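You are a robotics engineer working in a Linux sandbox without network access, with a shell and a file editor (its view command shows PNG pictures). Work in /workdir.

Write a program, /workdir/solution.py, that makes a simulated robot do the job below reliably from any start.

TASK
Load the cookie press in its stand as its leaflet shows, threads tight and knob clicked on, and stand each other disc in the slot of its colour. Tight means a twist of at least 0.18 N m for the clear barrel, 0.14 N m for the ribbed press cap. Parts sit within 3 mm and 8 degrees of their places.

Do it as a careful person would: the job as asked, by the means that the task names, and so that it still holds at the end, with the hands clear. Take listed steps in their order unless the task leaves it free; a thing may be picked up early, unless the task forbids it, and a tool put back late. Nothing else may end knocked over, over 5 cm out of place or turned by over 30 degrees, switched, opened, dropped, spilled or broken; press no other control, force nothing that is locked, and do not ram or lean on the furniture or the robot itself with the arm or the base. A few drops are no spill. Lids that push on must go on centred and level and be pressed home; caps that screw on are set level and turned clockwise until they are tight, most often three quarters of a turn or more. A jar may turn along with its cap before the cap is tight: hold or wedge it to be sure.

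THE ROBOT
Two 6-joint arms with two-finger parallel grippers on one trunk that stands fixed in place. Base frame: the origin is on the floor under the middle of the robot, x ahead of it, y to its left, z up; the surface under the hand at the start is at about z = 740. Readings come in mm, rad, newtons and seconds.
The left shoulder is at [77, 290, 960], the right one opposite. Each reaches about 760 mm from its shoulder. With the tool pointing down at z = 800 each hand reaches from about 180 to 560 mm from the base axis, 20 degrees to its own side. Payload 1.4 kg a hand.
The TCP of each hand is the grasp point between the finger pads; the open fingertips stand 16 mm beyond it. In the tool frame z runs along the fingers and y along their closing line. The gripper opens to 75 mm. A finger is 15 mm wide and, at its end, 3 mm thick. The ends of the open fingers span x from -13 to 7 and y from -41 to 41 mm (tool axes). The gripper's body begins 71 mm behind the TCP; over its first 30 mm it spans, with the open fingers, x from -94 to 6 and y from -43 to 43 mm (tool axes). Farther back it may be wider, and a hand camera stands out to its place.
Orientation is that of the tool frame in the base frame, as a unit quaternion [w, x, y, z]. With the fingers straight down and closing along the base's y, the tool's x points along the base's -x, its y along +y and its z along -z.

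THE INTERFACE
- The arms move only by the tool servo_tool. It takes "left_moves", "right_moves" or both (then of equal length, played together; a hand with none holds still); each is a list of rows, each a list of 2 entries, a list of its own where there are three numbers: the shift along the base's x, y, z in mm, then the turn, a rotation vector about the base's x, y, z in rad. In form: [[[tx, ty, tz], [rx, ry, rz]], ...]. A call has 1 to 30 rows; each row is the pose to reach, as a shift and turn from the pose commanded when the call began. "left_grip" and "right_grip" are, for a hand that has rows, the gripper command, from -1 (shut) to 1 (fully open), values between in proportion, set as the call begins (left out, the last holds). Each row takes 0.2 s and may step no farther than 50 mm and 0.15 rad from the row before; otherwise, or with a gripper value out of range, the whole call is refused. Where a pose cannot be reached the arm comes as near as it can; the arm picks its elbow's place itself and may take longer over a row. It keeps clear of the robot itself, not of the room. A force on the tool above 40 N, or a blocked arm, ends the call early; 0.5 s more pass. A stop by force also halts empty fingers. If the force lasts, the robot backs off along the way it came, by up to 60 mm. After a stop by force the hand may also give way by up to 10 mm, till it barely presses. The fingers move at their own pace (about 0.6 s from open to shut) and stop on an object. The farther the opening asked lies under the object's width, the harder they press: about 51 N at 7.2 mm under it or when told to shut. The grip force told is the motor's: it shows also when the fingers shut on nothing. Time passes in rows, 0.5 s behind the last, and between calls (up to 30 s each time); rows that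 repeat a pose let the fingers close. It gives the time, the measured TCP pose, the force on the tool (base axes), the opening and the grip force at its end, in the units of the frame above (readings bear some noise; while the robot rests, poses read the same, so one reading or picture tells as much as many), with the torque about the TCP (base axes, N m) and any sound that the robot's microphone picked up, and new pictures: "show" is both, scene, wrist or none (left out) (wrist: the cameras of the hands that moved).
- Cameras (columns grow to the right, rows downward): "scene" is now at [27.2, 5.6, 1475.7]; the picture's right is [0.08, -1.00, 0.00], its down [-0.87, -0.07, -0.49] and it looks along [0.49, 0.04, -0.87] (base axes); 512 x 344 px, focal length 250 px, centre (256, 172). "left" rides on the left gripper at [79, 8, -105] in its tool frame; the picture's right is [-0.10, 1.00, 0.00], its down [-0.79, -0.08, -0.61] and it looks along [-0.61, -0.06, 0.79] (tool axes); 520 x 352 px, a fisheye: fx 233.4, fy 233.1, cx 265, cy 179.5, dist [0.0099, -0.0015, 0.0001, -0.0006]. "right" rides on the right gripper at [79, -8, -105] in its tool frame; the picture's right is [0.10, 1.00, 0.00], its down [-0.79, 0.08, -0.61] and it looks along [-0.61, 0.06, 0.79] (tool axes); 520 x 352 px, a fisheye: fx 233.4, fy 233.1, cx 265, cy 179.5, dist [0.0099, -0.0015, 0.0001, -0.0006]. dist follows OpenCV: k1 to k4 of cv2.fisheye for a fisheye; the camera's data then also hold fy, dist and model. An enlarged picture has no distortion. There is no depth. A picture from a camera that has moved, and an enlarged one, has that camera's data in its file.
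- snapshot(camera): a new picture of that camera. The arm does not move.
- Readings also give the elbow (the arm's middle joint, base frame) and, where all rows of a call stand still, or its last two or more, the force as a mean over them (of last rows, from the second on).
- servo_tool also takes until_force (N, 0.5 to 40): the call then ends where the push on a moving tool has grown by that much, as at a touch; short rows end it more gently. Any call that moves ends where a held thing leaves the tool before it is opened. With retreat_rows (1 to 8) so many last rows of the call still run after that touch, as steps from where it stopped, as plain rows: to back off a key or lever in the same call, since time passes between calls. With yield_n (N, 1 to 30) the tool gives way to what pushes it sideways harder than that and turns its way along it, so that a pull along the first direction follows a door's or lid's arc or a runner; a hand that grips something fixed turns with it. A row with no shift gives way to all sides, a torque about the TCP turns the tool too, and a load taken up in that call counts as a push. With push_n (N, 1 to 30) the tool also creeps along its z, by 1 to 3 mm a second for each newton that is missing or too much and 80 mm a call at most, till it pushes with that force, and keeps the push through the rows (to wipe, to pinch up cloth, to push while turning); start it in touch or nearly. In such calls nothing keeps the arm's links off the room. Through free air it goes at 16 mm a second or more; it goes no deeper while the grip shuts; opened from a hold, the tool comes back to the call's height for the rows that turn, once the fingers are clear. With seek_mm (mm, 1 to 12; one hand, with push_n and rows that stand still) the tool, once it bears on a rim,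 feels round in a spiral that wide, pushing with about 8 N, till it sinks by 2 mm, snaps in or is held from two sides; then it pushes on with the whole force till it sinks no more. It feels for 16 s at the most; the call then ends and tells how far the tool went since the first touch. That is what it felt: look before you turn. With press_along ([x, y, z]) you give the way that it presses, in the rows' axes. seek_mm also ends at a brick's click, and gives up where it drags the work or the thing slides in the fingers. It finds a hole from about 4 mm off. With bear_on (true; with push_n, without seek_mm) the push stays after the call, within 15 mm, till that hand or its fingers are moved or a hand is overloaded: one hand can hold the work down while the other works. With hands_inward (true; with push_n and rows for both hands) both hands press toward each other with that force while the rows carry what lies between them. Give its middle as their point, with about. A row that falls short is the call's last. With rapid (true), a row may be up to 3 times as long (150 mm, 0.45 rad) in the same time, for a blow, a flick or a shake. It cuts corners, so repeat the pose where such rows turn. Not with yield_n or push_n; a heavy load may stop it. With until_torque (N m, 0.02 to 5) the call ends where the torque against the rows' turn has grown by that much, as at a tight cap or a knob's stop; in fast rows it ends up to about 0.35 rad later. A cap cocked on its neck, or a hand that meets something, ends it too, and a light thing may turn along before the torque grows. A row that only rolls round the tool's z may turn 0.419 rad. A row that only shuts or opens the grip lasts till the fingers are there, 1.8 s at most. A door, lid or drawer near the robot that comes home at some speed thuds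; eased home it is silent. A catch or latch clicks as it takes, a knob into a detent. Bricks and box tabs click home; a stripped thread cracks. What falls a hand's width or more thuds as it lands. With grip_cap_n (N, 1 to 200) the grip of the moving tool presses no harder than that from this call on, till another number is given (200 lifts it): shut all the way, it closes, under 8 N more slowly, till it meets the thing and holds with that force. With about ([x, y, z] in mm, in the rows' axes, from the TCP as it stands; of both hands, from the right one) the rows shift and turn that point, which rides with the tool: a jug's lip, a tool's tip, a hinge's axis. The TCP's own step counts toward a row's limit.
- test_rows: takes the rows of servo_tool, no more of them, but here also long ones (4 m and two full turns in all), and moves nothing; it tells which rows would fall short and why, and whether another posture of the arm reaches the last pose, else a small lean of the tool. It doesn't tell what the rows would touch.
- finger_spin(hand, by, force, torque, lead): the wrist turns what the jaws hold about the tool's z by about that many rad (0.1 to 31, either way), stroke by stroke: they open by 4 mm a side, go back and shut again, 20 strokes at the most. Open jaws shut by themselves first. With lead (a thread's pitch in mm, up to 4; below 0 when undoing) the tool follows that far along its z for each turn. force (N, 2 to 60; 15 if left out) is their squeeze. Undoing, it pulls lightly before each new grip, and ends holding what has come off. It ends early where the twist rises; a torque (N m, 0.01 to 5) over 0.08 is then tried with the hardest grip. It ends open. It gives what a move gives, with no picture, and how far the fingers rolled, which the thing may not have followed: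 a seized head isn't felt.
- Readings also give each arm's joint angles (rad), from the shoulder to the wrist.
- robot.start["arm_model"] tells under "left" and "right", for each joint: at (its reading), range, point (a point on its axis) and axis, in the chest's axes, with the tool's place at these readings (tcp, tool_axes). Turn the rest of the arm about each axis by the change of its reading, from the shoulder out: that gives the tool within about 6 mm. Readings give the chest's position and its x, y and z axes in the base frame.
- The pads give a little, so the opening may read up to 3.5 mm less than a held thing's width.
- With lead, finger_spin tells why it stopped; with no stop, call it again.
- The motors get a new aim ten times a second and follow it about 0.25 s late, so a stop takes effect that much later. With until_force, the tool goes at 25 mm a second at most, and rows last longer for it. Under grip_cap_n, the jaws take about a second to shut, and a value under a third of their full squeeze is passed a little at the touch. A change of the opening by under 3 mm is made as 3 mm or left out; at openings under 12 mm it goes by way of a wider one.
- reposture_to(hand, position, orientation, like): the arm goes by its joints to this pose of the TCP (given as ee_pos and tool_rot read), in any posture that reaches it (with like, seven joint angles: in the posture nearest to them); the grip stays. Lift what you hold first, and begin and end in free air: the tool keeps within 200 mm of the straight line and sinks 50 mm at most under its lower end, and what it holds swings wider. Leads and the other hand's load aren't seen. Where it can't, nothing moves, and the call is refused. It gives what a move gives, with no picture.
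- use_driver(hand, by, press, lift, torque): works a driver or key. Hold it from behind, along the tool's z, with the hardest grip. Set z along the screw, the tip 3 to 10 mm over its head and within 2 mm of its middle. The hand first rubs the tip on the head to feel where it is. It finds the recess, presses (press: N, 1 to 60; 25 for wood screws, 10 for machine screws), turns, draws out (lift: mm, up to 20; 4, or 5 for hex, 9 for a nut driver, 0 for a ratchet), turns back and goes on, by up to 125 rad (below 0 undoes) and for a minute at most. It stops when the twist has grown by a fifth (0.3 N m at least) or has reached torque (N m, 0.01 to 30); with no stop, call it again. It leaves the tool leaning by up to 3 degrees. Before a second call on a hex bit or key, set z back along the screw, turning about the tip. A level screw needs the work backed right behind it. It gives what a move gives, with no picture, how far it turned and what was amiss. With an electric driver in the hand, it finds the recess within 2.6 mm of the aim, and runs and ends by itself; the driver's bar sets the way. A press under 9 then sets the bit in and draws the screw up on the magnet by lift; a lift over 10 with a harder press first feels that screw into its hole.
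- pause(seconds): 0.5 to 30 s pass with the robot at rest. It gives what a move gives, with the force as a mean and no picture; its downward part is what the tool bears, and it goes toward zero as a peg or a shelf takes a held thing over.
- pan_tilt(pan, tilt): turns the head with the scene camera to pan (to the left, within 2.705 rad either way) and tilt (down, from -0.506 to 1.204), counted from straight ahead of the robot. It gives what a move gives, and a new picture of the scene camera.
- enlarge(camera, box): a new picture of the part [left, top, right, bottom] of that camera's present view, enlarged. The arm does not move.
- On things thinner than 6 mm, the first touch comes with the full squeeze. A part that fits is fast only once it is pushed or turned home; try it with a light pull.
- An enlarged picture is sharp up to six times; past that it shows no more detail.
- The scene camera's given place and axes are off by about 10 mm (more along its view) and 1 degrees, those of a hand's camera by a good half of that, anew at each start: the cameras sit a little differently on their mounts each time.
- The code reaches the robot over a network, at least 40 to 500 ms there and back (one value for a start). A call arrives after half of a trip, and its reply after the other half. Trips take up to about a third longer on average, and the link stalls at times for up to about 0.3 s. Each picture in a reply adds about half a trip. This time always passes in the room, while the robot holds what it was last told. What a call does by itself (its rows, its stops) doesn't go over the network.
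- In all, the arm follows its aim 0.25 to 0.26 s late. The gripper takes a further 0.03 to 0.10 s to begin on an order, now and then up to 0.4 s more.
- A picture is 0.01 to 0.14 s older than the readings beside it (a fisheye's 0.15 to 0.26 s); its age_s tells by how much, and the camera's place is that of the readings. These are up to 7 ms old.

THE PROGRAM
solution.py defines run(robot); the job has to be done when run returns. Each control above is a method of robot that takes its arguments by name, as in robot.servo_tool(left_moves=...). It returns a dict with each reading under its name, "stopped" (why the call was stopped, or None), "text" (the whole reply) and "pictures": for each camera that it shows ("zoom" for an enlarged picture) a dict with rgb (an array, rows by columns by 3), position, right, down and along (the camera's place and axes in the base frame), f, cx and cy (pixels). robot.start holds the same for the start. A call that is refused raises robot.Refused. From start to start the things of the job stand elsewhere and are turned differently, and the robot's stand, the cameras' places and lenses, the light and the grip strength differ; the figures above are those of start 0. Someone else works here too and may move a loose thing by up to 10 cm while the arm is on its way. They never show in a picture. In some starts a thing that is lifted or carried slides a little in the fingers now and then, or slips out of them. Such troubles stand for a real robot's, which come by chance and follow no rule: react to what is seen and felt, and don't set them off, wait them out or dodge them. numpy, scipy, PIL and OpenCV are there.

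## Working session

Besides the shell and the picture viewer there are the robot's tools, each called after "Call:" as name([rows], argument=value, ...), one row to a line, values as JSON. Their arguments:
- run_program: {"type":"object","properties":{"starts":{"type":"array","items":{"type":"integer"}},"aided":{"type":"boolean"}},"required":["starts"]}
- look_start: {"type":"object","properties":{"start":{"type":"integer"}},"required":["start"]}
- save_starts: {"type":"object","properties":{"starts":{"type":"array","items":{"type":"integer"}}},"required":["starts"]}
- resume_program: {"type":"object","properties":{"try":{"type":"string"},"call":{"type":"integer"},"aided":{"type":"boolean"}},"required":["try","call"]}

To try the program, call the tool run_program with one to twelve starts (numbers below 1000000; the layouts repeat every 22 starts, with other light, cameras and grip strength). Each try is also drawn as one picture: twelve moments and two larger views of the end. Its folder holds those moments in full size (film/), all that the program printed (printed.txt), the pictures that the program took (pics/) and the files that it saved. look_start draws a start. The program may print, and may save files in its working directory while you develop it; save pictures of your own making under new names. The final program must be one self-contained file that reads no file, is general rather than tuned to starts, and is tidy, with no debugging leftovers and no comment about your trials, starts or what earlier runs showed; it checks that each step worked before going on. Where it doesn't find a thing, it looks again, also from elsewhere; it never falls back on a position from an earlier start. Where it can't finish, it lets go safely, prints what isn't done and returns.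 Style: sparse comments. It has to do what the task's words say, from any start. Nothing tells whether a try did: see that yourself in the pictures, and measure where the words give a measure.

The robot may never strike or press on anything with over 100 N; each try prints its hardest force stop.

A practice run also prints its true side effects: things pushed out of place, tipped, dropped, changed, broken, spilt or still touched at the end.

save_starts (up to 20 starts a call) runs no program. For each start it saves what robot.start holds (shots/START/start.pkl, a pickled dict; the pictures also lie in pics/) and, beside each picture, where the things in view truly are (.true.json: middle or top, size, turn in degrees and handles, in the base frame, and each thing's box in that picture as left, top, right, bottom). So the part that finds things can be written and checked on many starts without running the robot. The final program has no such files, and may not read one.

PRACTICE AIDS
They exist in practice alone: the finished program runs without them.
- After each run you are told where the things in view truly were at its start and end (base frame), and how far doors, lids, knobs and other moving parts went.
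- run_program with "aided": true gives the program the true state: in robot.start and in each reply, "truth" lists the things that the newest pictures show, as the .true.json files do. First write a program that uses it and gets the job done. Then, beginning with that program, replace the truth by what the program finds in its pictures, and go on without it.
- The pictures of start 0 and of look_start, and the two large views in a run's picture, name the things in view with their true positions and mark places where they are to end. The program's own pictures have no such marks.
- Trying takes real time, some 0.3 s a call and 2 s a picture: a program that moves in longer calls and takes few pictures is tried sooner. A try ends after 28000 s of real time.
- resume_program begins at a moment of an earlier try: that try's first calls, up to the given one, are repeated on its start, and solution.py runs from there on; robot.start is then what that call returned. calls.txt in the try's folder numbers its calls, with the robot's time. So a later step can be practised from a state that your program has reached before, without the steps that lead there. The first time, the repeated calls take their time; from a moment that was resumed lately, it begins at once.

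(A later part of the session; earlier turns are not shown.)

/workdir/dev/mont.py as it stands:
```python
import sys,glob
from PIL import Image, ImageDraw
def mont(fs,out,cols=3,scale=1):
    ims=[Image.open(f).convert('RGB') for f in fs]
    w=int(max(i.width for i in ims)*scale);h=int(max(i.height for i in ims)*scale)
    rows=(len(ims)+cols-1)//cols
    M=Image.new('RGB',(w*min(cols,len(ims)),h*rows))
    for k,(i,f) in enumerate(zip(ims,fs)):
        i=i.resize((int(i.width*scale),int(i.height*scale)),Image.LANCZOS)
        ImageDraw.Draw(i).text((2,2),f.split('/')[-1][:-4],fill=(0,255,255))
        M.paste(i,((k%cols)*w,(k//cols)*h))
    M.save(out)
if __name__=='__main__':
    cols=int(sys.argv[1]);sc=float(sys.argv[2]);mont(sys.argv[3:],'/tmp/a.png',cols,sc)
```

Call:
run_program(starts=[300,301,302,303,304,305,306,307,308,309,310,311])

```text
start 300: the program ran to its end; ended at 627 s after 364 calls; force stops 0; side effects: none; picture: runs/051_start300/film.png
truly, at the start (base frame, mm): slate press stand middle [359.0, -53.0, 755.0], turned 92.0 degrees; nozzle ring middle [647.0, 366.0, 750.0], turned 74.0 degrees; tree disc middle [389.0, 336.0, 759.0], turned -98.0 degrees; chilled dough log middle [525.0, 5.0, 765.0], turned -116.0 degrees; press piston middle [574.0, -219.0, 779.0], turned -151.0 degrees; star disc middle [518.0, 123.0, 769.0], turned -29.0 degrees; heart disc middle [553.0, 186.0, 769.0], turned -29.0 degrees; fish disc middle [501.0, 92.0, 769.0], turned -29.0 degrees; shell disc middle [536.0, 155.0, 769.0], turned -29.0 degrees; clear barrel middle [395.0, 177.0, 764.0], turned 119.0 degrees; ribbed press cap middle [608.0, -8.0, 748.0], turned -177.0 degrees; black palm knob middle [707.0, -280.0, 754.0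], turned -87.0 degrees; dough coaster middle [425.0, -285.0, 742.0], turned 90.0 degrees; disc rest middle [389.0, 336.0, 749.0], turned 82.0 degrees; white disc holder middle [527.0, 139.0, 749.0], turned -119.0 degrees; purple lead middle [415.0, 470.0, 742.0]
truly, at the end (base frame, mm): slate press stand middle [359.0, -53.0, 755.0], turned 92.0 degrees; nozzle ring middle [362.0, -138.0, 772.0], turned -29.0 degrees; tree disc middle [361.0, -139.0, 770.0], turned -172.0 degrees; chilled dough log middle [362.0, -139.0, 797.0], turned -145.0 degrees; press piston middle [362.0, -138.0, 861.0], turned -135.0 degrees; star disc middle [358.0, -48.0, 772.0], turned 2.0 degrees; heart disc middle [356.0, -13.0, 772.0], turned -178.0 degrees; fish disc middle [357.0, 22.0, 772.0], turned -178.0 degrees; shell disc middle [356.0, 55.0, 772.0], turned 174.0 degrees; clear barrel middle [362.0, -138.0, 819.0], turned 20.0 degrees; ribbed press cap middle [362.0, -138.0, 864.0], turned -177.0 degrees; black palm knob middle [362.0, -138.0, 902.0], turned -54.0 degrees; disc rest middle [389.0, 336.0, 749.0], turned 82.0 degrees; purple lead middle [415.0, 470.0, 742.0]; blue lead middle [414.0, 586.0, 742.0]; dough coaster middle [425.0, -285.0, 742.0], turned 90.0 degrees

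start 301: the program ran to its end; ended at 783 s after 412 calls; force stops 0; side effects: none; picture: runs/051_start301/film.png
truly, at the start (base frame, mm): slate press stand middle [405.0, 15.0, 755.0], turned -90.0 degrees; nozzle ring middle [522.0, 162.0, 750.0], turned 11.0 degrees; tree disc middle [444.0, 370.0, 759.0], turned -91.0 degrees; chilled dough log middle [457.0, -206.0, 765.0], turned -154.0 degrees; press piston middle [349.0, -212.0, 779.0], turned -101.0 degrees; heart disc middle [510.0, 77.0, 769.0], turned -4.0 degrees; fish disc middle [503.0, -31.0, 769.0], turned -4.0 degrees; shell disc middle [508.0, 41.0, 769.0], turned -4.0 degrees; clear barrel middle [390.0, 223.0, 764.0], turned 174.0 degrees; ribbed press cap middle [285.0, 96.0, 748.0], turned 103.0 degrees; black palm knob middle [608.0, -250.0, 754.0], turned -66.0 degrees; dough coaster middle [325.0, -285.0, 742.0], turned 90.0 degrees; white disc holder middle [507.0, 23.0, 749.0], turned -94.0 degrees; disc rest middle [444.0, 370.0, 749.0], turned 89.0 degrees; purple round plug middle [413.0, 444.0, 746.0], turned -90.0 degrees; purple lead middle [315.0, 470.0, 742.0]
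truly, at the end (base frame, mm): slate press stand middle [405.0, 15.0, 755.0], turned -90.0 degrees; nozzle ring middle [405.0, 100.0, 772.0], turned 28.0 degrees; tree disc middle [406.0, 100.0, 770.0], turned -48.0 degrees; chilled dough log middle [406.0, 99.0, 797.0], turned -143.0 degrees; press piston middle [406.0, 100.0, 861.0], turned -75.0 degrees; star disc middle [406.0, 10.0, 772.0], turned 0.0 degrees; heart disc middle [404.0, -25.0, 772.0], turned -180.0 degrees; fish disc middle [404.0, -60.0, 772.0], turned 180.0 degrees; shell disc middle [404.0, -95.0, 772.0], turned 1.0 degrees; clear barrel middle [405.0, 100.0, 819.0], turned 62.0 degrees; ribbed press cap middle [405.0, 100.0, 864.0], turned 160.0 degrees; black palm knob middle [406.0, 100.0, 902.0], turned -24.0 degrees; purple lead middle [315.0, 470.0, 742.0]; blue lead middle [315.0, 586.0, 742.0]; dough coaster middle [325.0, -285.0, 742.0], turned 90.0 degrees; purple round plug middle [413.0, 444.0, 746.0], turned -90.0 degrees

start 302: the program ran to its end; ended at 802 s after 400 calls; force stops 0; side effects: none; picture: runs/051_start302/film.png
truly, at the start (base frame, mm): slate press stand middle [418.0, -34.0, 755.0], turned -83.0 degrees; nozzle ring middle [572.0, 207.0, 750.0], turned 158.0 degrees; tree disc middle [324.0, 281.0, 759.0], turned -97.0 degrees; chilled dough log middle [300.0, -304.0, 765.0], turned -165.0 degrees; press piston middle [583.0, -154.0, 779.0], turned -134.0 degrees; star disc middle [581.0, -35.0, 769.0], turned 32.0 degrees; heart disc middle [543.0, 26.0, 769.0], turned 32.0 degrees; fish disc middle [601.0, -66.0, 769.0], turned 32.0 degrees; shell disc middle [562.0, -5.0, 769.0], turned 32.0 degrees; clear barrel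 middle [470.0, 287.0, 764.0], turned 121.0 degrees; ribbed press cap middle [572.0, -293.0, 748.0], turned 49.0 degrees; black palm knob middle [453.0, -354.0, 754.0], turned 3.0 degrees; dough coaster middle [375.0, -335.0, 742.0], turned 90.0 degrees; disc rest middle [324.0, 281.0, 749.0], turned 83.0 degrees; white disc holder middle [572.0, -20.0, 749.0], turned -58.0 degrees; purple lead middle [365.0, 420.0, 742.0]
truly, at the end (base frame, mm): slate press stand middle [418.0, -34.0, 755.0], turned -83.0 degrees; nozzle ring middle [408.0, 50.0, 772.0], turned 95.0 degrees; tree disc middle [409.0, 51.0, 770.0], turned -137.0 degrees; chilled dough log middle [409.0, 50.0, 797.0], turned -154.0 degrees; press piston middle [409.0, 50.0, 861.0], turned -99.0 degrees; star disc middle [418.0, -39.0, 772.0], turned 7.0 degrees; heart disc middle [424.0, -74.0, 772.0], turned -173.0 degrees; fish disc middle [427.0, -108.0, 772.0], turned -173.0 degrees; shell disc middle [430.0, -144.0, 772.0], turned -173.0 degrees; clear barrel middle [408.0, 50.0, 819.0], turned -157.0 degrees; ribbed press cap middle [408.0, 50.0, 864.0], turned 99.0 degrees; black palm knob middle [409.0, 50.0, 902.0], turned 55.0 degrees; purple lead middle [365.0, 420.0, 742.0]; blue lead middle [364.0, 536.0, 742.0]; disc rest middle [324.0, 281.0, 749.0], turned 83.0 degrees; dough coaster middle [375.0, -335.0, 742.0], turned 90.0 degrees

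start 303: the program ran to its end; ended at 858 s after 458 calls; force stops 0; side effects: none; picture: runs/051_start303/film.png
truly, at the start (base frame, mm): slate press stand middle [414.0, -34.0, 755.0], turned -80.0 degrees; nozzle ring middle [281.0, 72.0, 750.0], turned -170.0 degrees; tree disc middle [393.0, 339.0, 759.0], turned -75.0 degrees; chilled dough log middle [222.0, -254.0, 765.0], turned 179.0 degrees; press piston middle [294.0, -198.0, 779.0], turned -171.0 degrees; heart disc middle [542.0, 124.0, 769.0], turned 0.0 degrees; shell disc middle [542.0, 88.0, 769.0], turned 0.0 degrees; clear barrel middle [294.0, 237.0, 764.0], turned -12.0 degrees; ribbed press cap middle [450.0, -247.0, 748.0], turned -145.0 degrees; black palm knob middle [297.0, -63.0, 754.0], turned 95.0 degrees; disc rest middle [393.0, 339.0, 749.0], turned 105.0 degrees; dough coaster middle [325.0, -285.0, 742.0], turned 90.0 degrees; white disc holder middle [542.0, 70.0, 749.0], turned -90.0 degrees; purple round plug middle [413.0, 444.0, 746.0], turned -90.0 degrees; purple lead middle [315.0, 470.0, 742.0]; purple work lamp middle [520.0, 445.0, 784.0], turned -90.0 degrees
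truly, at the end (base frame, mm): slate press stand middle [414.0, -34.0, 755.0], turned -80.0 degrees; nozzle ring middle [398.0, 49.0, 772.0], turned -141.0 degrees; tree disc middle [398.0, 49.0, 770.0], turned -91.0 degrees; chilled dough log middle [398.0, 50.0, 797.0], turned -37.0 degrees; press piston middle [399.0, 50.0, 861.0], turned -174.0 degrees; star disc middle [413.0, -39.0, 772.0], turned 11.0 degrees; heart disc middle [421.0, -73.0, 772.0], turned 10.0 degrees; fish disc middle [426.0, -108.0, 772.0], turned -170.0 degrees; shell disc middle [432.0, -142.0, 772.0], turned -170.0 degrees; clear barrel middle [398.0, 49.0, 819.0], turned 131.0 degrees; ribbed press cap middle [398.0, 49.0, 864.0], turned -107.0 degrees; black palm knob middle [399.0, 50.0, 902.0], turned 121.0 degrees; purple lead middle [315.0, 470.0, 742.0]; blue lead middle [315.0, 586.0, 742.0]; dough coaster middle [325.0, -285.0, 742.0], turned 90.0 degrees; purple round plug middle [413.0, 444.0, 746.0], turned -90.0 degrees

start 304: the program ran to its end; ended at 783 s after 394 calls; force stops 0; side effects: none; picture: runs/051_start304/film.png
truly, at the start (base frame, mm): slate press stand middle [427.0, -10.0, 755.0], turned -89.0 degrees; nozzle ring middle [315.0, 97.0, 750.0], turned 78.0 degrees; tree disc middle [331.0, 281.0, 759.0], turned -100.0 degrees; chilled dough log middle [318.0, -231.0, 765.0], turned 155.0 degrees; press piston middle [599.0, -262.0, 779.0], turned 99.0 degrees; star disc middle [581.0, -55.0, 769.0], turned 21.0 degrees; heart disc middle [555.0, 12.0, 769.0], turned 21.0 degrees; fish disc middle [594.0, -89.0, 769.0], turned 21.0 degrees; shell disc middle [568.0, -21.0, 769.0], turned 21.0 degrees; clear barrel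 middle [516.0, 272.0, 764.0], turned 15.0 degrees; ribbed press cap middle [570.0, -184.0, 748.0], turned 168.0 degrees; black palm knob middle [424.0, -240.0, 754.0], turned -55.0 degrees; disc rest middle [331.0, 281.0, 749.0], turned 80.0 degrees; dough coaster middle [375.0, -335.0, 742.0], turned 90.0 degrees; purple lead middle [365.0, 420.0, 742.0]; purple round plug middle [463.0, 394.0, 746.0], turned -90.0 degrees
truly, at the end (base frame, mm): slate press stand middle [428.0, -10.0, 755.0], turned -89.0 degrees; nozzle ring middle [426.0, 75.0, 772.0], turned 29.0 degrees; tree disc middle [426.0, 76.0, 770.0], turned -131.0 degrees; chilled dough log middle [426.0, 75.0, 797.0], turned 166.0 degrees; press piston middle [426.0, 75.0, 861.0], turned 147.0 degrees; star disc middle [427.0, -15.0, 772.0], turned 1.0 degrees; heart disc middle [429.0, -49.0, 772.0], turned -179.0 degrees; fish disc middle [430.0, -84.0, 772.0], turned -179.0 degrees; shell disc middle [429.0, -120.0, 772.0], turned -179.0 degrees; clear barrel middle [426.0, 75.0, 819.0], turned -13.0 degrees; ribbed press cap middle [426.0, 75.0, 864.0], turned -164.0 degrees; black palm knob middle [426.0, 75.0, 902.0], turned -25.0 degrees; purple lead middle [365.0, 420.0, 742.0]; blue lead middle [365.0, 536.0, 742.0]; dough coaster middle [375.0, -335.0, 742.0], turned 90.0 degrees; disc rest middle [331.0, 281.0, 749.0], turned 80.0 degrees

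start 305: the program ran to its end; ended at 706 s after 421 calls; force stops 0; side effects: none; picture: runs/051_start305/film.png
truly, at the start (base frame, mm): slate press stand middle [453.0, -152.0, 755.0], turned -100.0 degrees; nozzle ring middle [592.0, 27.0, 750.0], turned -130.0 degrees; tree disc middle [331.0, 100.0, 759.0], turned -83.0 degrees; chilled dough log middle [317.0, -215.0, 765.0], turned 68.0 degrees; press piston middle [548.0, -342.0, 779.0], turned 2.0 degrees; star disc middle [601.0, -148.0, 769.0], turned 10.0 degrees; heart disc middle [589.0, -77.0, 769.0], turned 10.0 degrees; fish disc middle [607.0, -183.0, 769.0], turned 10.0 degrees; shell disc middle [595.0, -112.0, 769.0], turned 10.0 degrees; clear barrel middle [569.0, 155.0, 764.0], turned 88.0 degrees; ribbed press cap middle [530.0, -430.0, 748.0], turned 138.0 degrees; black palm knob middle [331.0, -279.0, 754.0], turned -82.0 degrees; disc rest middle [331.0, 100.0, 749.0], turned 97.0 degrees; dough coaster middle [375.0, -435.0, 742.0], turned 90.0 degrees; white disc holder middle [598.0, -130.0, 749.0], turned -80.0 degrees; purple lead middle [365.0, 320.0, 742.0]
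truly, at the end (base frame, mm): slate press stand middle [453.0, -151.0, 755.0], turned -100.0 degrees; nozzle ring middle [468.0, -68.0, 772.0], turned -162.0 degrees; tree disc middle [467.0, -68.0, 770.0], turned -111.0 degrees; chilled dough log middle [468.0, -68.0, 797.0], turned 87.0 degrees; press piston middle [469.0, -68.0, 861.0], turned 36.0 degrees; star disc middle [451.0, -157.0, 772.0], turned -10.0 degrees; heart disc middle [447.0, -191.0, 772.0], turned 170.0 degrees; fish disc middle [439.0, -226.0, 772.0], turned 170.0 degrees; shell disc middle [435.0, -260.0, 772.0], turned 170.0 degrees; clear barrel middle [468.0, -68.0, 819.0], turned -52.0 degrees; ribbed press cap middle [468.0, -68.0, 864.0], turned -175.0 degrees; black palm knob middle [469.0, -68.0, 902.0], turned -47.0 degrees; blue lead middle [365.0, 436.0, 742.0]; dough coaster middle [375.0, -435.0, 742.0], turned 90.0 degrees; purple lead middle [365.0, 320.0, 742.0]; blue flat plug middle [462.0, 462.0, 745.0], turned -90.0 degrees

start 306: the program ran to its end; ended at 692 s after 398 calls; force stops 0; side effects: none; picture: runs/051_start306/film.png
truly, at the start (base frame, mm): slate press stand middle [459.0, -78.0, 755.0], turned 97.0 degrees; nozzle ring middle [317.0, 167.0, 750.0], turned -30.0 degrees; tree disc middle [363.0, 307.0, 759.0], turned -107.0 degrees; chilled dough log middle [418.0, -264.0, 768.0], turned 163.0 degrees; press piston middle [331.0, -202.0, 779.0], turned -141.0 degrees; star disc middle [590.0, -55.0, 769.0], turned 6.0 degrees; heart disc middle [583.0, 17.0, 769.0], turned 6.0 degrees; fish disc middle [593.0, -90.0, 769.0], turned 6.0 degrees; shell disc middle [586.0, -19.0, 769.0], turned 6.0 degrees; clear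 barrel middle [577.0, 228.0, 764.0], turned -100.0 degrees; ribbed press cap middle [339.0, -21.0, 748.0], turned 173.0 degrees; black palm knob middle [467.0, -328.0, 754.0], turned -175.0 degrees; disc rest middle [363.0, 307.0, 749.0], turned 73.0 degrees; dough coaster middle [390.0, -296.0, 742.0], turned 87.0 degrees; purple lead middle [365.0, 420.0, 742.0]; purple round plug middle [463.0, 394.0, 746.0], turned -90.0 degrees
truly, at the end (base frame, mm): slate press stand middle [459.0, -78.0, 755.0], turned 97.0 degrees; nozzle ring middle [470.0, -162.0, 772.0], turned -85.0 degrees; chilled dough log middle [470.0, -163.0, 797.0], turned 178.0 degrees; press piston middle [470.0, -162.0, 861.0], turned -135.0 degrees; star disc middle [460.0, -73.0, 772.0], turned -173.0 degrees; heart disc middle [455.0, -38.0, 772.0], turned -173.0 degrees; fish disc middle [449.0, -3.0, 772.0], turned -173.0 degrees; shell disc middle [445.0, 31.0, 772.0], turned -173.0 degrees; clear barrel middle [470.0, -162.0, 819.0], turned 80.0 degrees; ribbed press cap middle [470.0, -162.0, 864.0], turned 147.0 degrees; black palm knob middle [470.0, -162.0, 902.0], turned -153.0 degrees; purple lead middle [365.0, 420.0, 742.0]; blue lead middle [364.0, 536.0, 742.0]; disc rest middle [363.0, 307.0, 749.0], turned 73.0 degrees; dough coaster middle [390.0, -296.0, 742.0], turned 87.0 degrees; purple flat plug middle [462.0, 446.0, 745.0], turned -90.0 degrees

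start 307: the program ran to its end; ended at 662 s after 384 calls; force stops 0; side effects: none; picture: runs/051_start307/film.png
truly, at the start (base frame, mm): slate press stand middle [366.0, -15.0, 755.0], turned -89.0 degrees; nozzle ring middle [222.0, 37.0, 750.0], turned -113.0 degrees; tree disc middle [236.0, 294.0, 759.0], turned -99.0 degrees; chilled dough log middle [302.0, -203.0, 765.0], turned 3.0 degrees; press piston middle [329.0, 192.0, 779.0], turned 167.0 degrees; star disc middle [481.0, -113.0, 769.0], turned 7.0 degrees; heart disc middle [473.0, -41.0, 769.0], turned 7.0 degrees; fish disc middle [485.0, -149.0, 769.0], turned 7.0 degrees; shell disc middle [477.0, -77.0, 769.0], turned 7.0 degrees; clear barrel middle [461.0, 222.0, 764.0], turned -108.0 degrees; ribbed press cap middle [215.0, -195.0, 748.0], turned -140.0 degrees; black palm knob middle [251.0, -88.0, 754.0], turned 65.0 degrees; disc rest middle [236.0, 294.0, 749.0], turned 81.0 degrees; white disc holder middle [479.0, -95.0, 749.0], turned -83.0 degrees; dough coaster middle [275.0, -335.0, 742.0], turned 90.0 degrees; purple round plug middle [363.0, 394.0, 746.0], turned -90.0 degrees
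truly, at the end (base frame, mm): slate press stand middle [366.0, -15.0, 755.0], turned -90.0 degrees; nozzle ring middle [365.0, 70.0, 772.0], turned 149.0 degrees; tree disc middle [365.0, 71.0, 770.0], turned -86.0 degrees; chilled dough log middle [365.0, 69.0, 797.0], turned 32.0 degrees; press piston middle [366.0, 70.0, 861.0], turned 152.0 degrees; star disc middle [366.0, -19.0, 772.0], turned -4.0 degrees; heart disc middle [365.0, -54.0, 772.0], turned -180.0 degrees; fish disc middle [366.0, -90.0, 772.0], turned -179.0 degrees; shell disc middle [366.0, -124.0, 772.0], turned -179.0 degrees; clear barrel middle [365.0, 70.0, 819.0], turned 138.0 degrees; ribbed press cap middle [365.0, 70.0, 864.0], turned -164.0 degrees; black palm knob middle [366.0, 70.0, 902.0], turned 80.0 degrees; purple lead middle [265.0, 420.0, 742.0]; blue lead middle [265.0, 536.0, 742.0]; disc rest middle [236.0, 294.0, 749.0], turned 81.0 degrees; dough coaster middle [275.0, -335.0, 742.0], turned 90.0 degrees

start 308: the program ran to its end; ended at 806 s after 416 calls; force stops 0; side effects: none; picture: runs/051_start308/film.png
truly, at the start (base frame, mm): slate press stand middle [440.0, -141.0, 755.0], turned -94.0 degrees; nozzle ring middle [344.0, 68.0, 750.0], turned 84.0 degrees; tree disc middle [421.0, 259.0, 759.0], turned -122.0 degrees; chilled dough log middle [583.0, -228.0, 765.0], turned 139.0 degrees; press piston middle [328.0, -226.0, 779.0], turned -128.0 degrees; star disc middle [569.0, -21.0, 769.0], turned 16.0 degrees; heart disc middle [549.0, 49.0, 769.0], turned 16.0 degrees; fish disc middle [578.0, -55.0, 769.0], turned 16.0 degrees; shell disc middle [559.0, 14.0, 769.0], turned 16.0 degrees; clear barrel middle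 [548.0, 232.0, 764.0], turned 40.0 degrees; ribbed press cap middle [307.0, -130.0, 748.0], turned 177.0 degrees; black palm knob middle [541.0, -138.0, 754.0], turned 88.0 degrees; disc rest middle [421.0, 259.0, 749.0], turned 58.0 degrees; dough coaster middle [375.0, -335.0, 742.0], turned 90.0 degrees; white disc holder middle [564.0, -3.0, 749.0], turned -74.0 degrees; purple lead middle [365.0, 420.0, 742.0]
truly, at the end (base frame, mm): slate press stand middle [440.0, -141.0, 755.0], turned -94.0 degrees; nozzle ring middle [445.0, -56.0, 772.0], turned 84.0 degrees; chilled dough log middle [445.0, -55.0, 797.0], turned 150.0 degrees; press piston middle [446.0, -56.0, 861.0], turned -117.0 degrees; star disc middle [440.0, -146.0, 772.0], turned 179.0 degrees; heart disc middle [436.0, -181.0, 772.0], turned -4.0 degrees; fish disc middle [435.0, -216.0, 772.0], turned 176.0 degrees; shell disc middle [431.0, -250.0, 772.0], turned 176.0 degrees; clear barrel middle [445.0, -56.0, 819.0], turned 74.0 degrees; ribbed press cap middle [445.0, -56.0, 864.0], turned 172.0 degrees; black palm knob middle [446.0, -56.0, 902.0], turned 100.0 degrees; purple lead middle [365.0, 420.0, 742.0]; blue lead middle [365.0, 536.0, 742.0]; dough coaster middle [375.0, -335.0, 742.0], turned 90.0 degrees; purple flat plug middle [462.0, 446.0, 745.0], turned -90.0 degrees; purple round plug middle [463.0, 394.0, 746.0], turned -90.0 degrees

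start 309: the program ran to its end; ended at 909 s after 512 calls; force stops 0; side effects: none; picture: runs/051_start309/film.png
truly, at the start (base frame, mm): slate press stand middle [618.0, 102.0, 755.0], turned -101.0 degrees; nozzle ring middle [450.0, -41.0, 750.0], turned -143.0 degrees; tree disc middle [493.0, 98.0, 759.0], turned -77.0 degrees; chilled dough log middle [440.0, -289.0, 765.0], turned -23.0 degrees; press piston middle [525.0, -321.0, 779.0], turned -174.0 degrees; star disc middle [561.0, -223.0, 769.0], turned -3.0 degrees; heart disc middle [564.0, -151.0, 769.0], turned -3.0 degrees; fish disc middle [559.0, -259.0, 769.0], turned -3.0 degrees; shell disc middle [563.0, -187.0, 769.0], turned -3.0 degrees; clear barrel middle [392.0, 191.0, 764.0], turned -120.0 degrees; ribbed press cap middle [708.0, -199.0, 748.0], turned 1.0 degrees; black palm knob middle [567.0, -389.0, 754.0], turned -61.0 degrees; disc rest middle [493.0, 98.0, 749.0], turned 103.0 degrees; purple lead middle [465.0, 320.0, 742.0]; dough coaster middle [475.0, -435.0, 742.0], turned 90.0 degrees; purple round plug middle [563.0, 294.0, 746.0], turned -90.0 degrees
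truly, at the end (base frame, mm): slate press stand middle [618.0, 102.0, 755.0], turned -101.0 degrees; nozzle ring middle [634.0, 186.0, 772.0], turned -102.0 degrees; tree disc middle [634.0, 186.0, 770.0], turned -88.0 degrees; chilled dough log middle [634.0, 186.0, 797.0], turned 31.0 degrees; press piston middle [635.0, 186.0, 861.0], turned -111.0 degrees; star disc middle [616.0, 97.0, 772.0], turned -11.0 degrees; heart disc middle [610.0, 63.0, 772.0], turned -11.0 degrees; fish disc middle [605.0, 28.0, 772.0], turned -10.0 degrees; shell disc middle [596.0, -6.0, 772.0], turned -11.0 degrees; clear barrel middle [634.0, 186.0, 819.0], turned 156.0 degrees; ribbed press cap middle [634.0, 186.0, 864.0], turned 19.0 degrees; black palm knob middle [635.0, 186.0, 902.0], turned 20.0 degrees; blue lead middle [465.0, 436.0, 742.0]

start 310: the program ran to its end; ended at 700 s after 364 calls; force stops 0; side effects: none; picture: runs/051_start310/film.png
truly, at the start (base frame, mm): slate press stand middle [457.0, -82.0, 755.0], turned -92.0 degrees; nozzle ring middle [632.0, -14.0, 750.0], turned 91.0 degrees; tree disc middle [419.0, 124.0, 759.0], turned -82.0 degrees; chilled dough log middle [478.0, -300.0, 765.0], turned 39.0 degrees; press piston middle [324.0, -203.0, 779.0], turned 142.0 degrees; star disc middle [573.0, -166.0, 769.0], turned -1.0 degrees; fish disc middle [573.0, -202.0, 769.0], turned -1.0 degrees; clear barrel middle [507.0, 128.0, 764.0], turned 61.0 degrees; ribbed press cap middle [559.0, -388.0, 748.0], turned -123.0 degrees; black palm knob middle [382.0, -283.0, 754.0], turned 31.0 degrees; disc rest middle [419.0, 124.0, 749.0], turned 98.0 degrees; dough coaster middle [425.0, -385.0, 742.0], turned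 90.0 degrees; white disc holder middle [574.0, -148.0, 749.0], turned -91.0 degrees; purple lead middle [415.0, 370.0, 742.0]; purple round plug middle [513.0, 344.0, 746.0], turned -90.0 degrees; purple flat plug middle [512.0, 396.0, 745.0], turned -90.0 degrees
truly, at the end (base frame, mm): slate press stand middle [457.0, -82.0, 755.0], turned -92.0 degrees; nozzle ring middle [461.0, 3.0, 772.0], turned 86.0 degrees; tree disc middle [461.0, 3.0, 770.0], turned -102.0 degrees; chilled dough log middle [461.0, 2.0, 797.0], turned 66.0 degrees; press piston middle [461.0, 3.0, 861.0], turned 169.0 degrees; star disc middle [458.0, -87.0, 772.0], turned -3.0 degrees; heart disc middle [457.0, -122.0, 772.0], turned 177.0 degrees; fish disc middle [455.0, -157.0, 772.0], turned 178.0 degrees; shell disc middle [453.0, -193.0, 772.0], turned 178.0 degrees; clear barrel middle [461.0, 3.0, 819.0], turned 152.0 degrees; ribbed press cap middle [461.0, 3.0, 864.0], turned -67.0 degrees; black palm knob middle [461.0, 3.0, 902.0], turned 73.0 degrees; blue lead middle [415.0, 486.0, 742.0]; dough coaster middle [425.0, -385.0, 742.0], turned 90.0 degrees; purple lead middle [415.0, 370.0, 742.0]

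start 311: the program ran to its end; ended at 644 s after 405 calls; force stops 0; side effects: none; picture: runs/051_start311/film.png
truly, at the start (base frame, mm): slate press stand middle [459.0, 58.0, 755.0], turned -100.0 degrees; nozzle ring middle [291.0, 251.0, 750.0], turned -148.0 degrees; tree disc middle [394.0, 386.0, 759.0], turned -117.0 degrees; chilled dough log middle [488.0, -206.0, 765.0], turned -76.0 degrees; press piston middle [335.0, 103.0, 779.0], turned 54.0 degrees; star disc middle [591.0, 43.0, 769.0], turned 0.0 degrees; heart disc middle [591.0, 115.0, 769.0], turned 0.0 degrees; fish disc middle [590.0, 7.0, 769.0], turned 0.0 degrees; shell disc middle [591.0, 79.0, 769.0], turned 0.0 degrees; clear barrel middle [518.0, 286.0, 764.0], turned 176.0 degrees; ribbed press cap middle [312.0, -11.0, 748.0], turned 163.0 degrees; black palm knob middle [380.0, -157.0, 754.0], turned 125.0 degrees; dough coaster middle [375.0, -235.0, 742.0], turned 90.0 degrees; disc rest middle [394.0, 386.0, 749.0], turned 63.0 degrees; white disc holder middle [591.0, 61.0, 749.0], turned -90.0 degrees; purple lead middle [365.0, 520.0, 742.0]
truly, at the end (base frame, mm): slate press stand middle [460.0, 58.0, 755.0], turned -100.0 degrees; nozzle ring middle [475.0, 141.0, 772.0], turned -102.0 degrees; tree disc middle [475.0, 141.0, 770.0], turned -100.0 degrees; chilled dough log middle [475.0, 140.0, 797.0], turned -55.0 degrees; press piston middle [475.0, 141.0, 861.0], turned 57.0 degrees; star disc middle [460.0, 53.0, 772.0], turned 170.0 degrees; heart disc middle [453.0, 18.0, 772.0], turned 170.0 degrees; fish disc middle [447.0, -16.0, 772.0], turned 170.0 degrees; shell disc middle [439.0, -51.0, 772.0], turned 169.0 degrees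; clear barrel middle [475.0, 141.0, 819.0], turned 53.0 degrees; ribbed press cap middle [475.0, 141.0, 864.0], turned 165.0 degrees; black palm knob middle [475.0, 141.0, 902.0], turned 157.0 degrees; purple lead middle [365.0, 520.0, 742.0]; disc rest middle [394.0, 386.0, 749.0], turned 63.0 degrees; blue lead middle [365.0, 636.0, 742.0]; dough coaster middle [375.0, -235.0, 742.0], turned 90.0 degrees
```

```bash
cd /workdir; ls runs/051_start300 runs/051_start300/film; cat runs/051_start*/printed.txt | head; head -5 runs/051_start300/calls.txt | cut -c1-260; for d in runs/051_*; do echo "$d snap:$(grep -c -i snap $d/calls.txt) left:$(grep -c 'left the tool' $d/calls.txt) thud:$(grep -c -i thud $d/calls.txt) crack:$(grep -c -i crack $d/calls.txt) stopped:$(grep -c -i 'stopped' $d/calls.txt)"; done
```

```text
runs/051_start300:
calls.txt
film
film.png
pics
printed.txt
solution.py

runs/051_start300/film:
00_0s.png
01_25s.png
02_69s.png
03_90s.png
04_115s.png
05_147s.png
06_212s.png
07_262s.png
08_326s.png
09_408s.png
10_563s.png
11_627s.png
1 0.1 s enlarge
2 1.2 s reposture_to
3 4.0 s servo_tool
4 4.1 s enlarge
5 5.2 s reposture_to
runs/051_start300 snap:4 left:0 thud:0 crack:0 stopped:0
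runs/051_start301 snap:4 left:0 thud:0 crack:0 stopped:0
runs/051_start302 snap:4 left:0 thud:0 crack:0 stopped:0
runs/051_start303 snap:4 left:0 thud:0 crack:0 stopped:0
runs/051_start304 snap:4 left:0 thud:0 crack:0 stopped:0
runs/051_start305 snap:4 left:0 thud:0 crack:0 stopped:0
runs/051_start306 snap:4 left:0 thud:0 crack:0 stopped:0
runs/051_start307 snap:4 left:0 thud:0 crack:0 stopped:0
runs/051_start308 snap:4 left:0 thud:0 crack:0 stopped:0
runs/051_start309 snap:4 left:0 thud:0 crack:0 stopped:0
runs/051_start310 snap:4 left:0 thud:0 crack:0 stopped:0
runs/051_start311 snap:4 left:0 thud:0 crack:0 stopped:0
```

View /workdir/runs/051_start300/film.png

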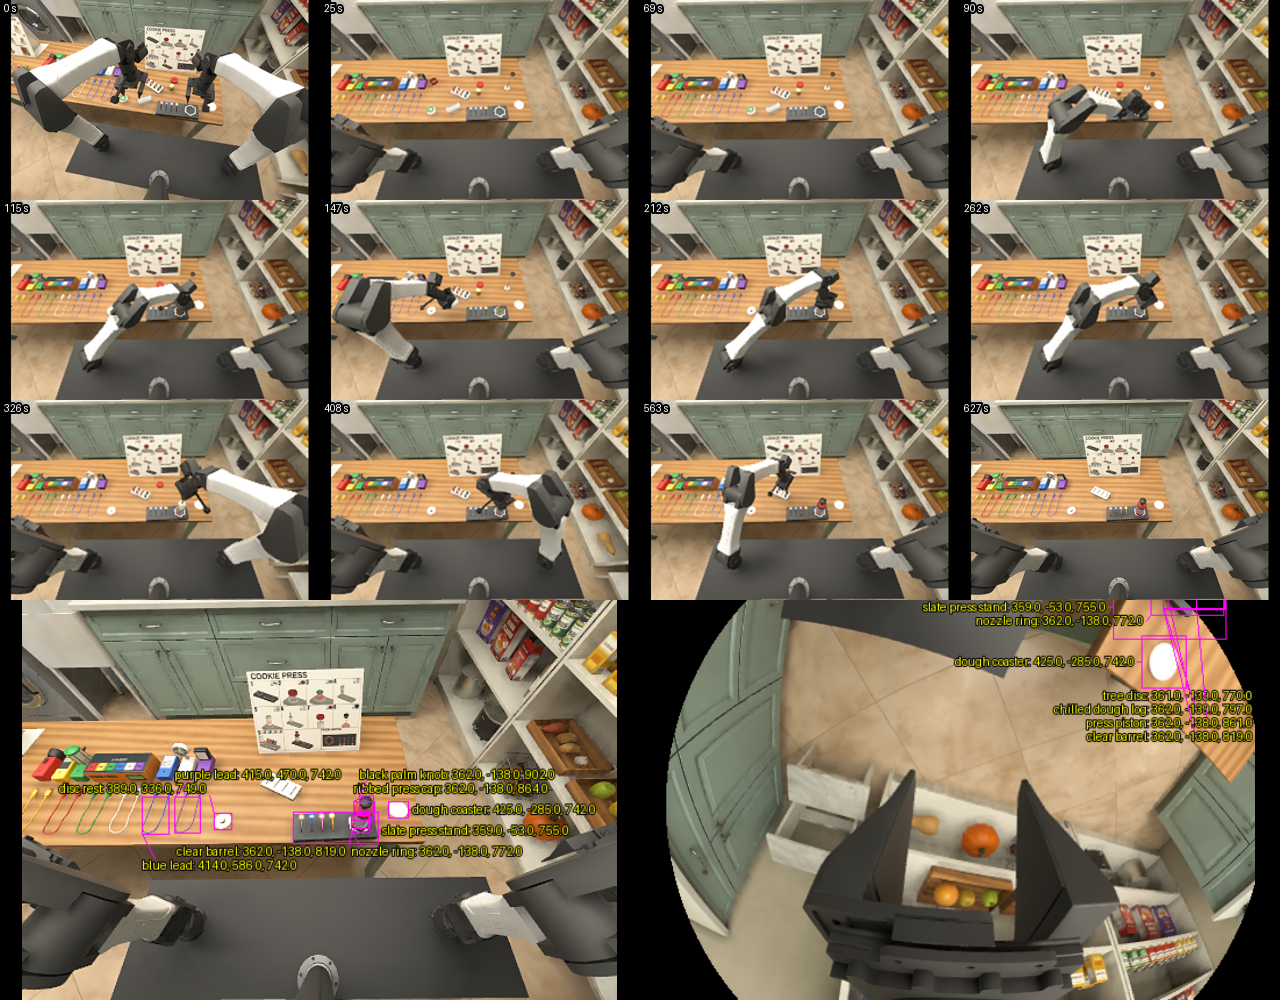

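```bash
cd /workdir && . dev/env; ls runs/051_start300/pics | tail -6; python3 dev/mont.py 2 1.0 $(ls runs/051_start300/pics/*.png runs/051_start300/pics/*.jpg 2>/dev/null | tail -2); for d in runs/051_*; do echo "$d pans:$(grep -c pan_tilt $d/calls.txt)"; done
```

```text
393_zoom.json
393_zoom.png
395_zoom.json
395_zoom.png
408_zoom.json
408_zoom.png
runs/051_start300 pans:2
runs/051_start301 pans:1
runs/051_start302 pans:1
runs/051_start303 pans:1
runs/051_start304 pans:2
runs/051_start305 pans:1
runs/051_start306 pans:1
runs/051_start307 pans:1
runs/051_start308 pans:1
runs/051_start309 pans:2
runs/051_start310 pans:1
runs/051_start311 pans:1
```

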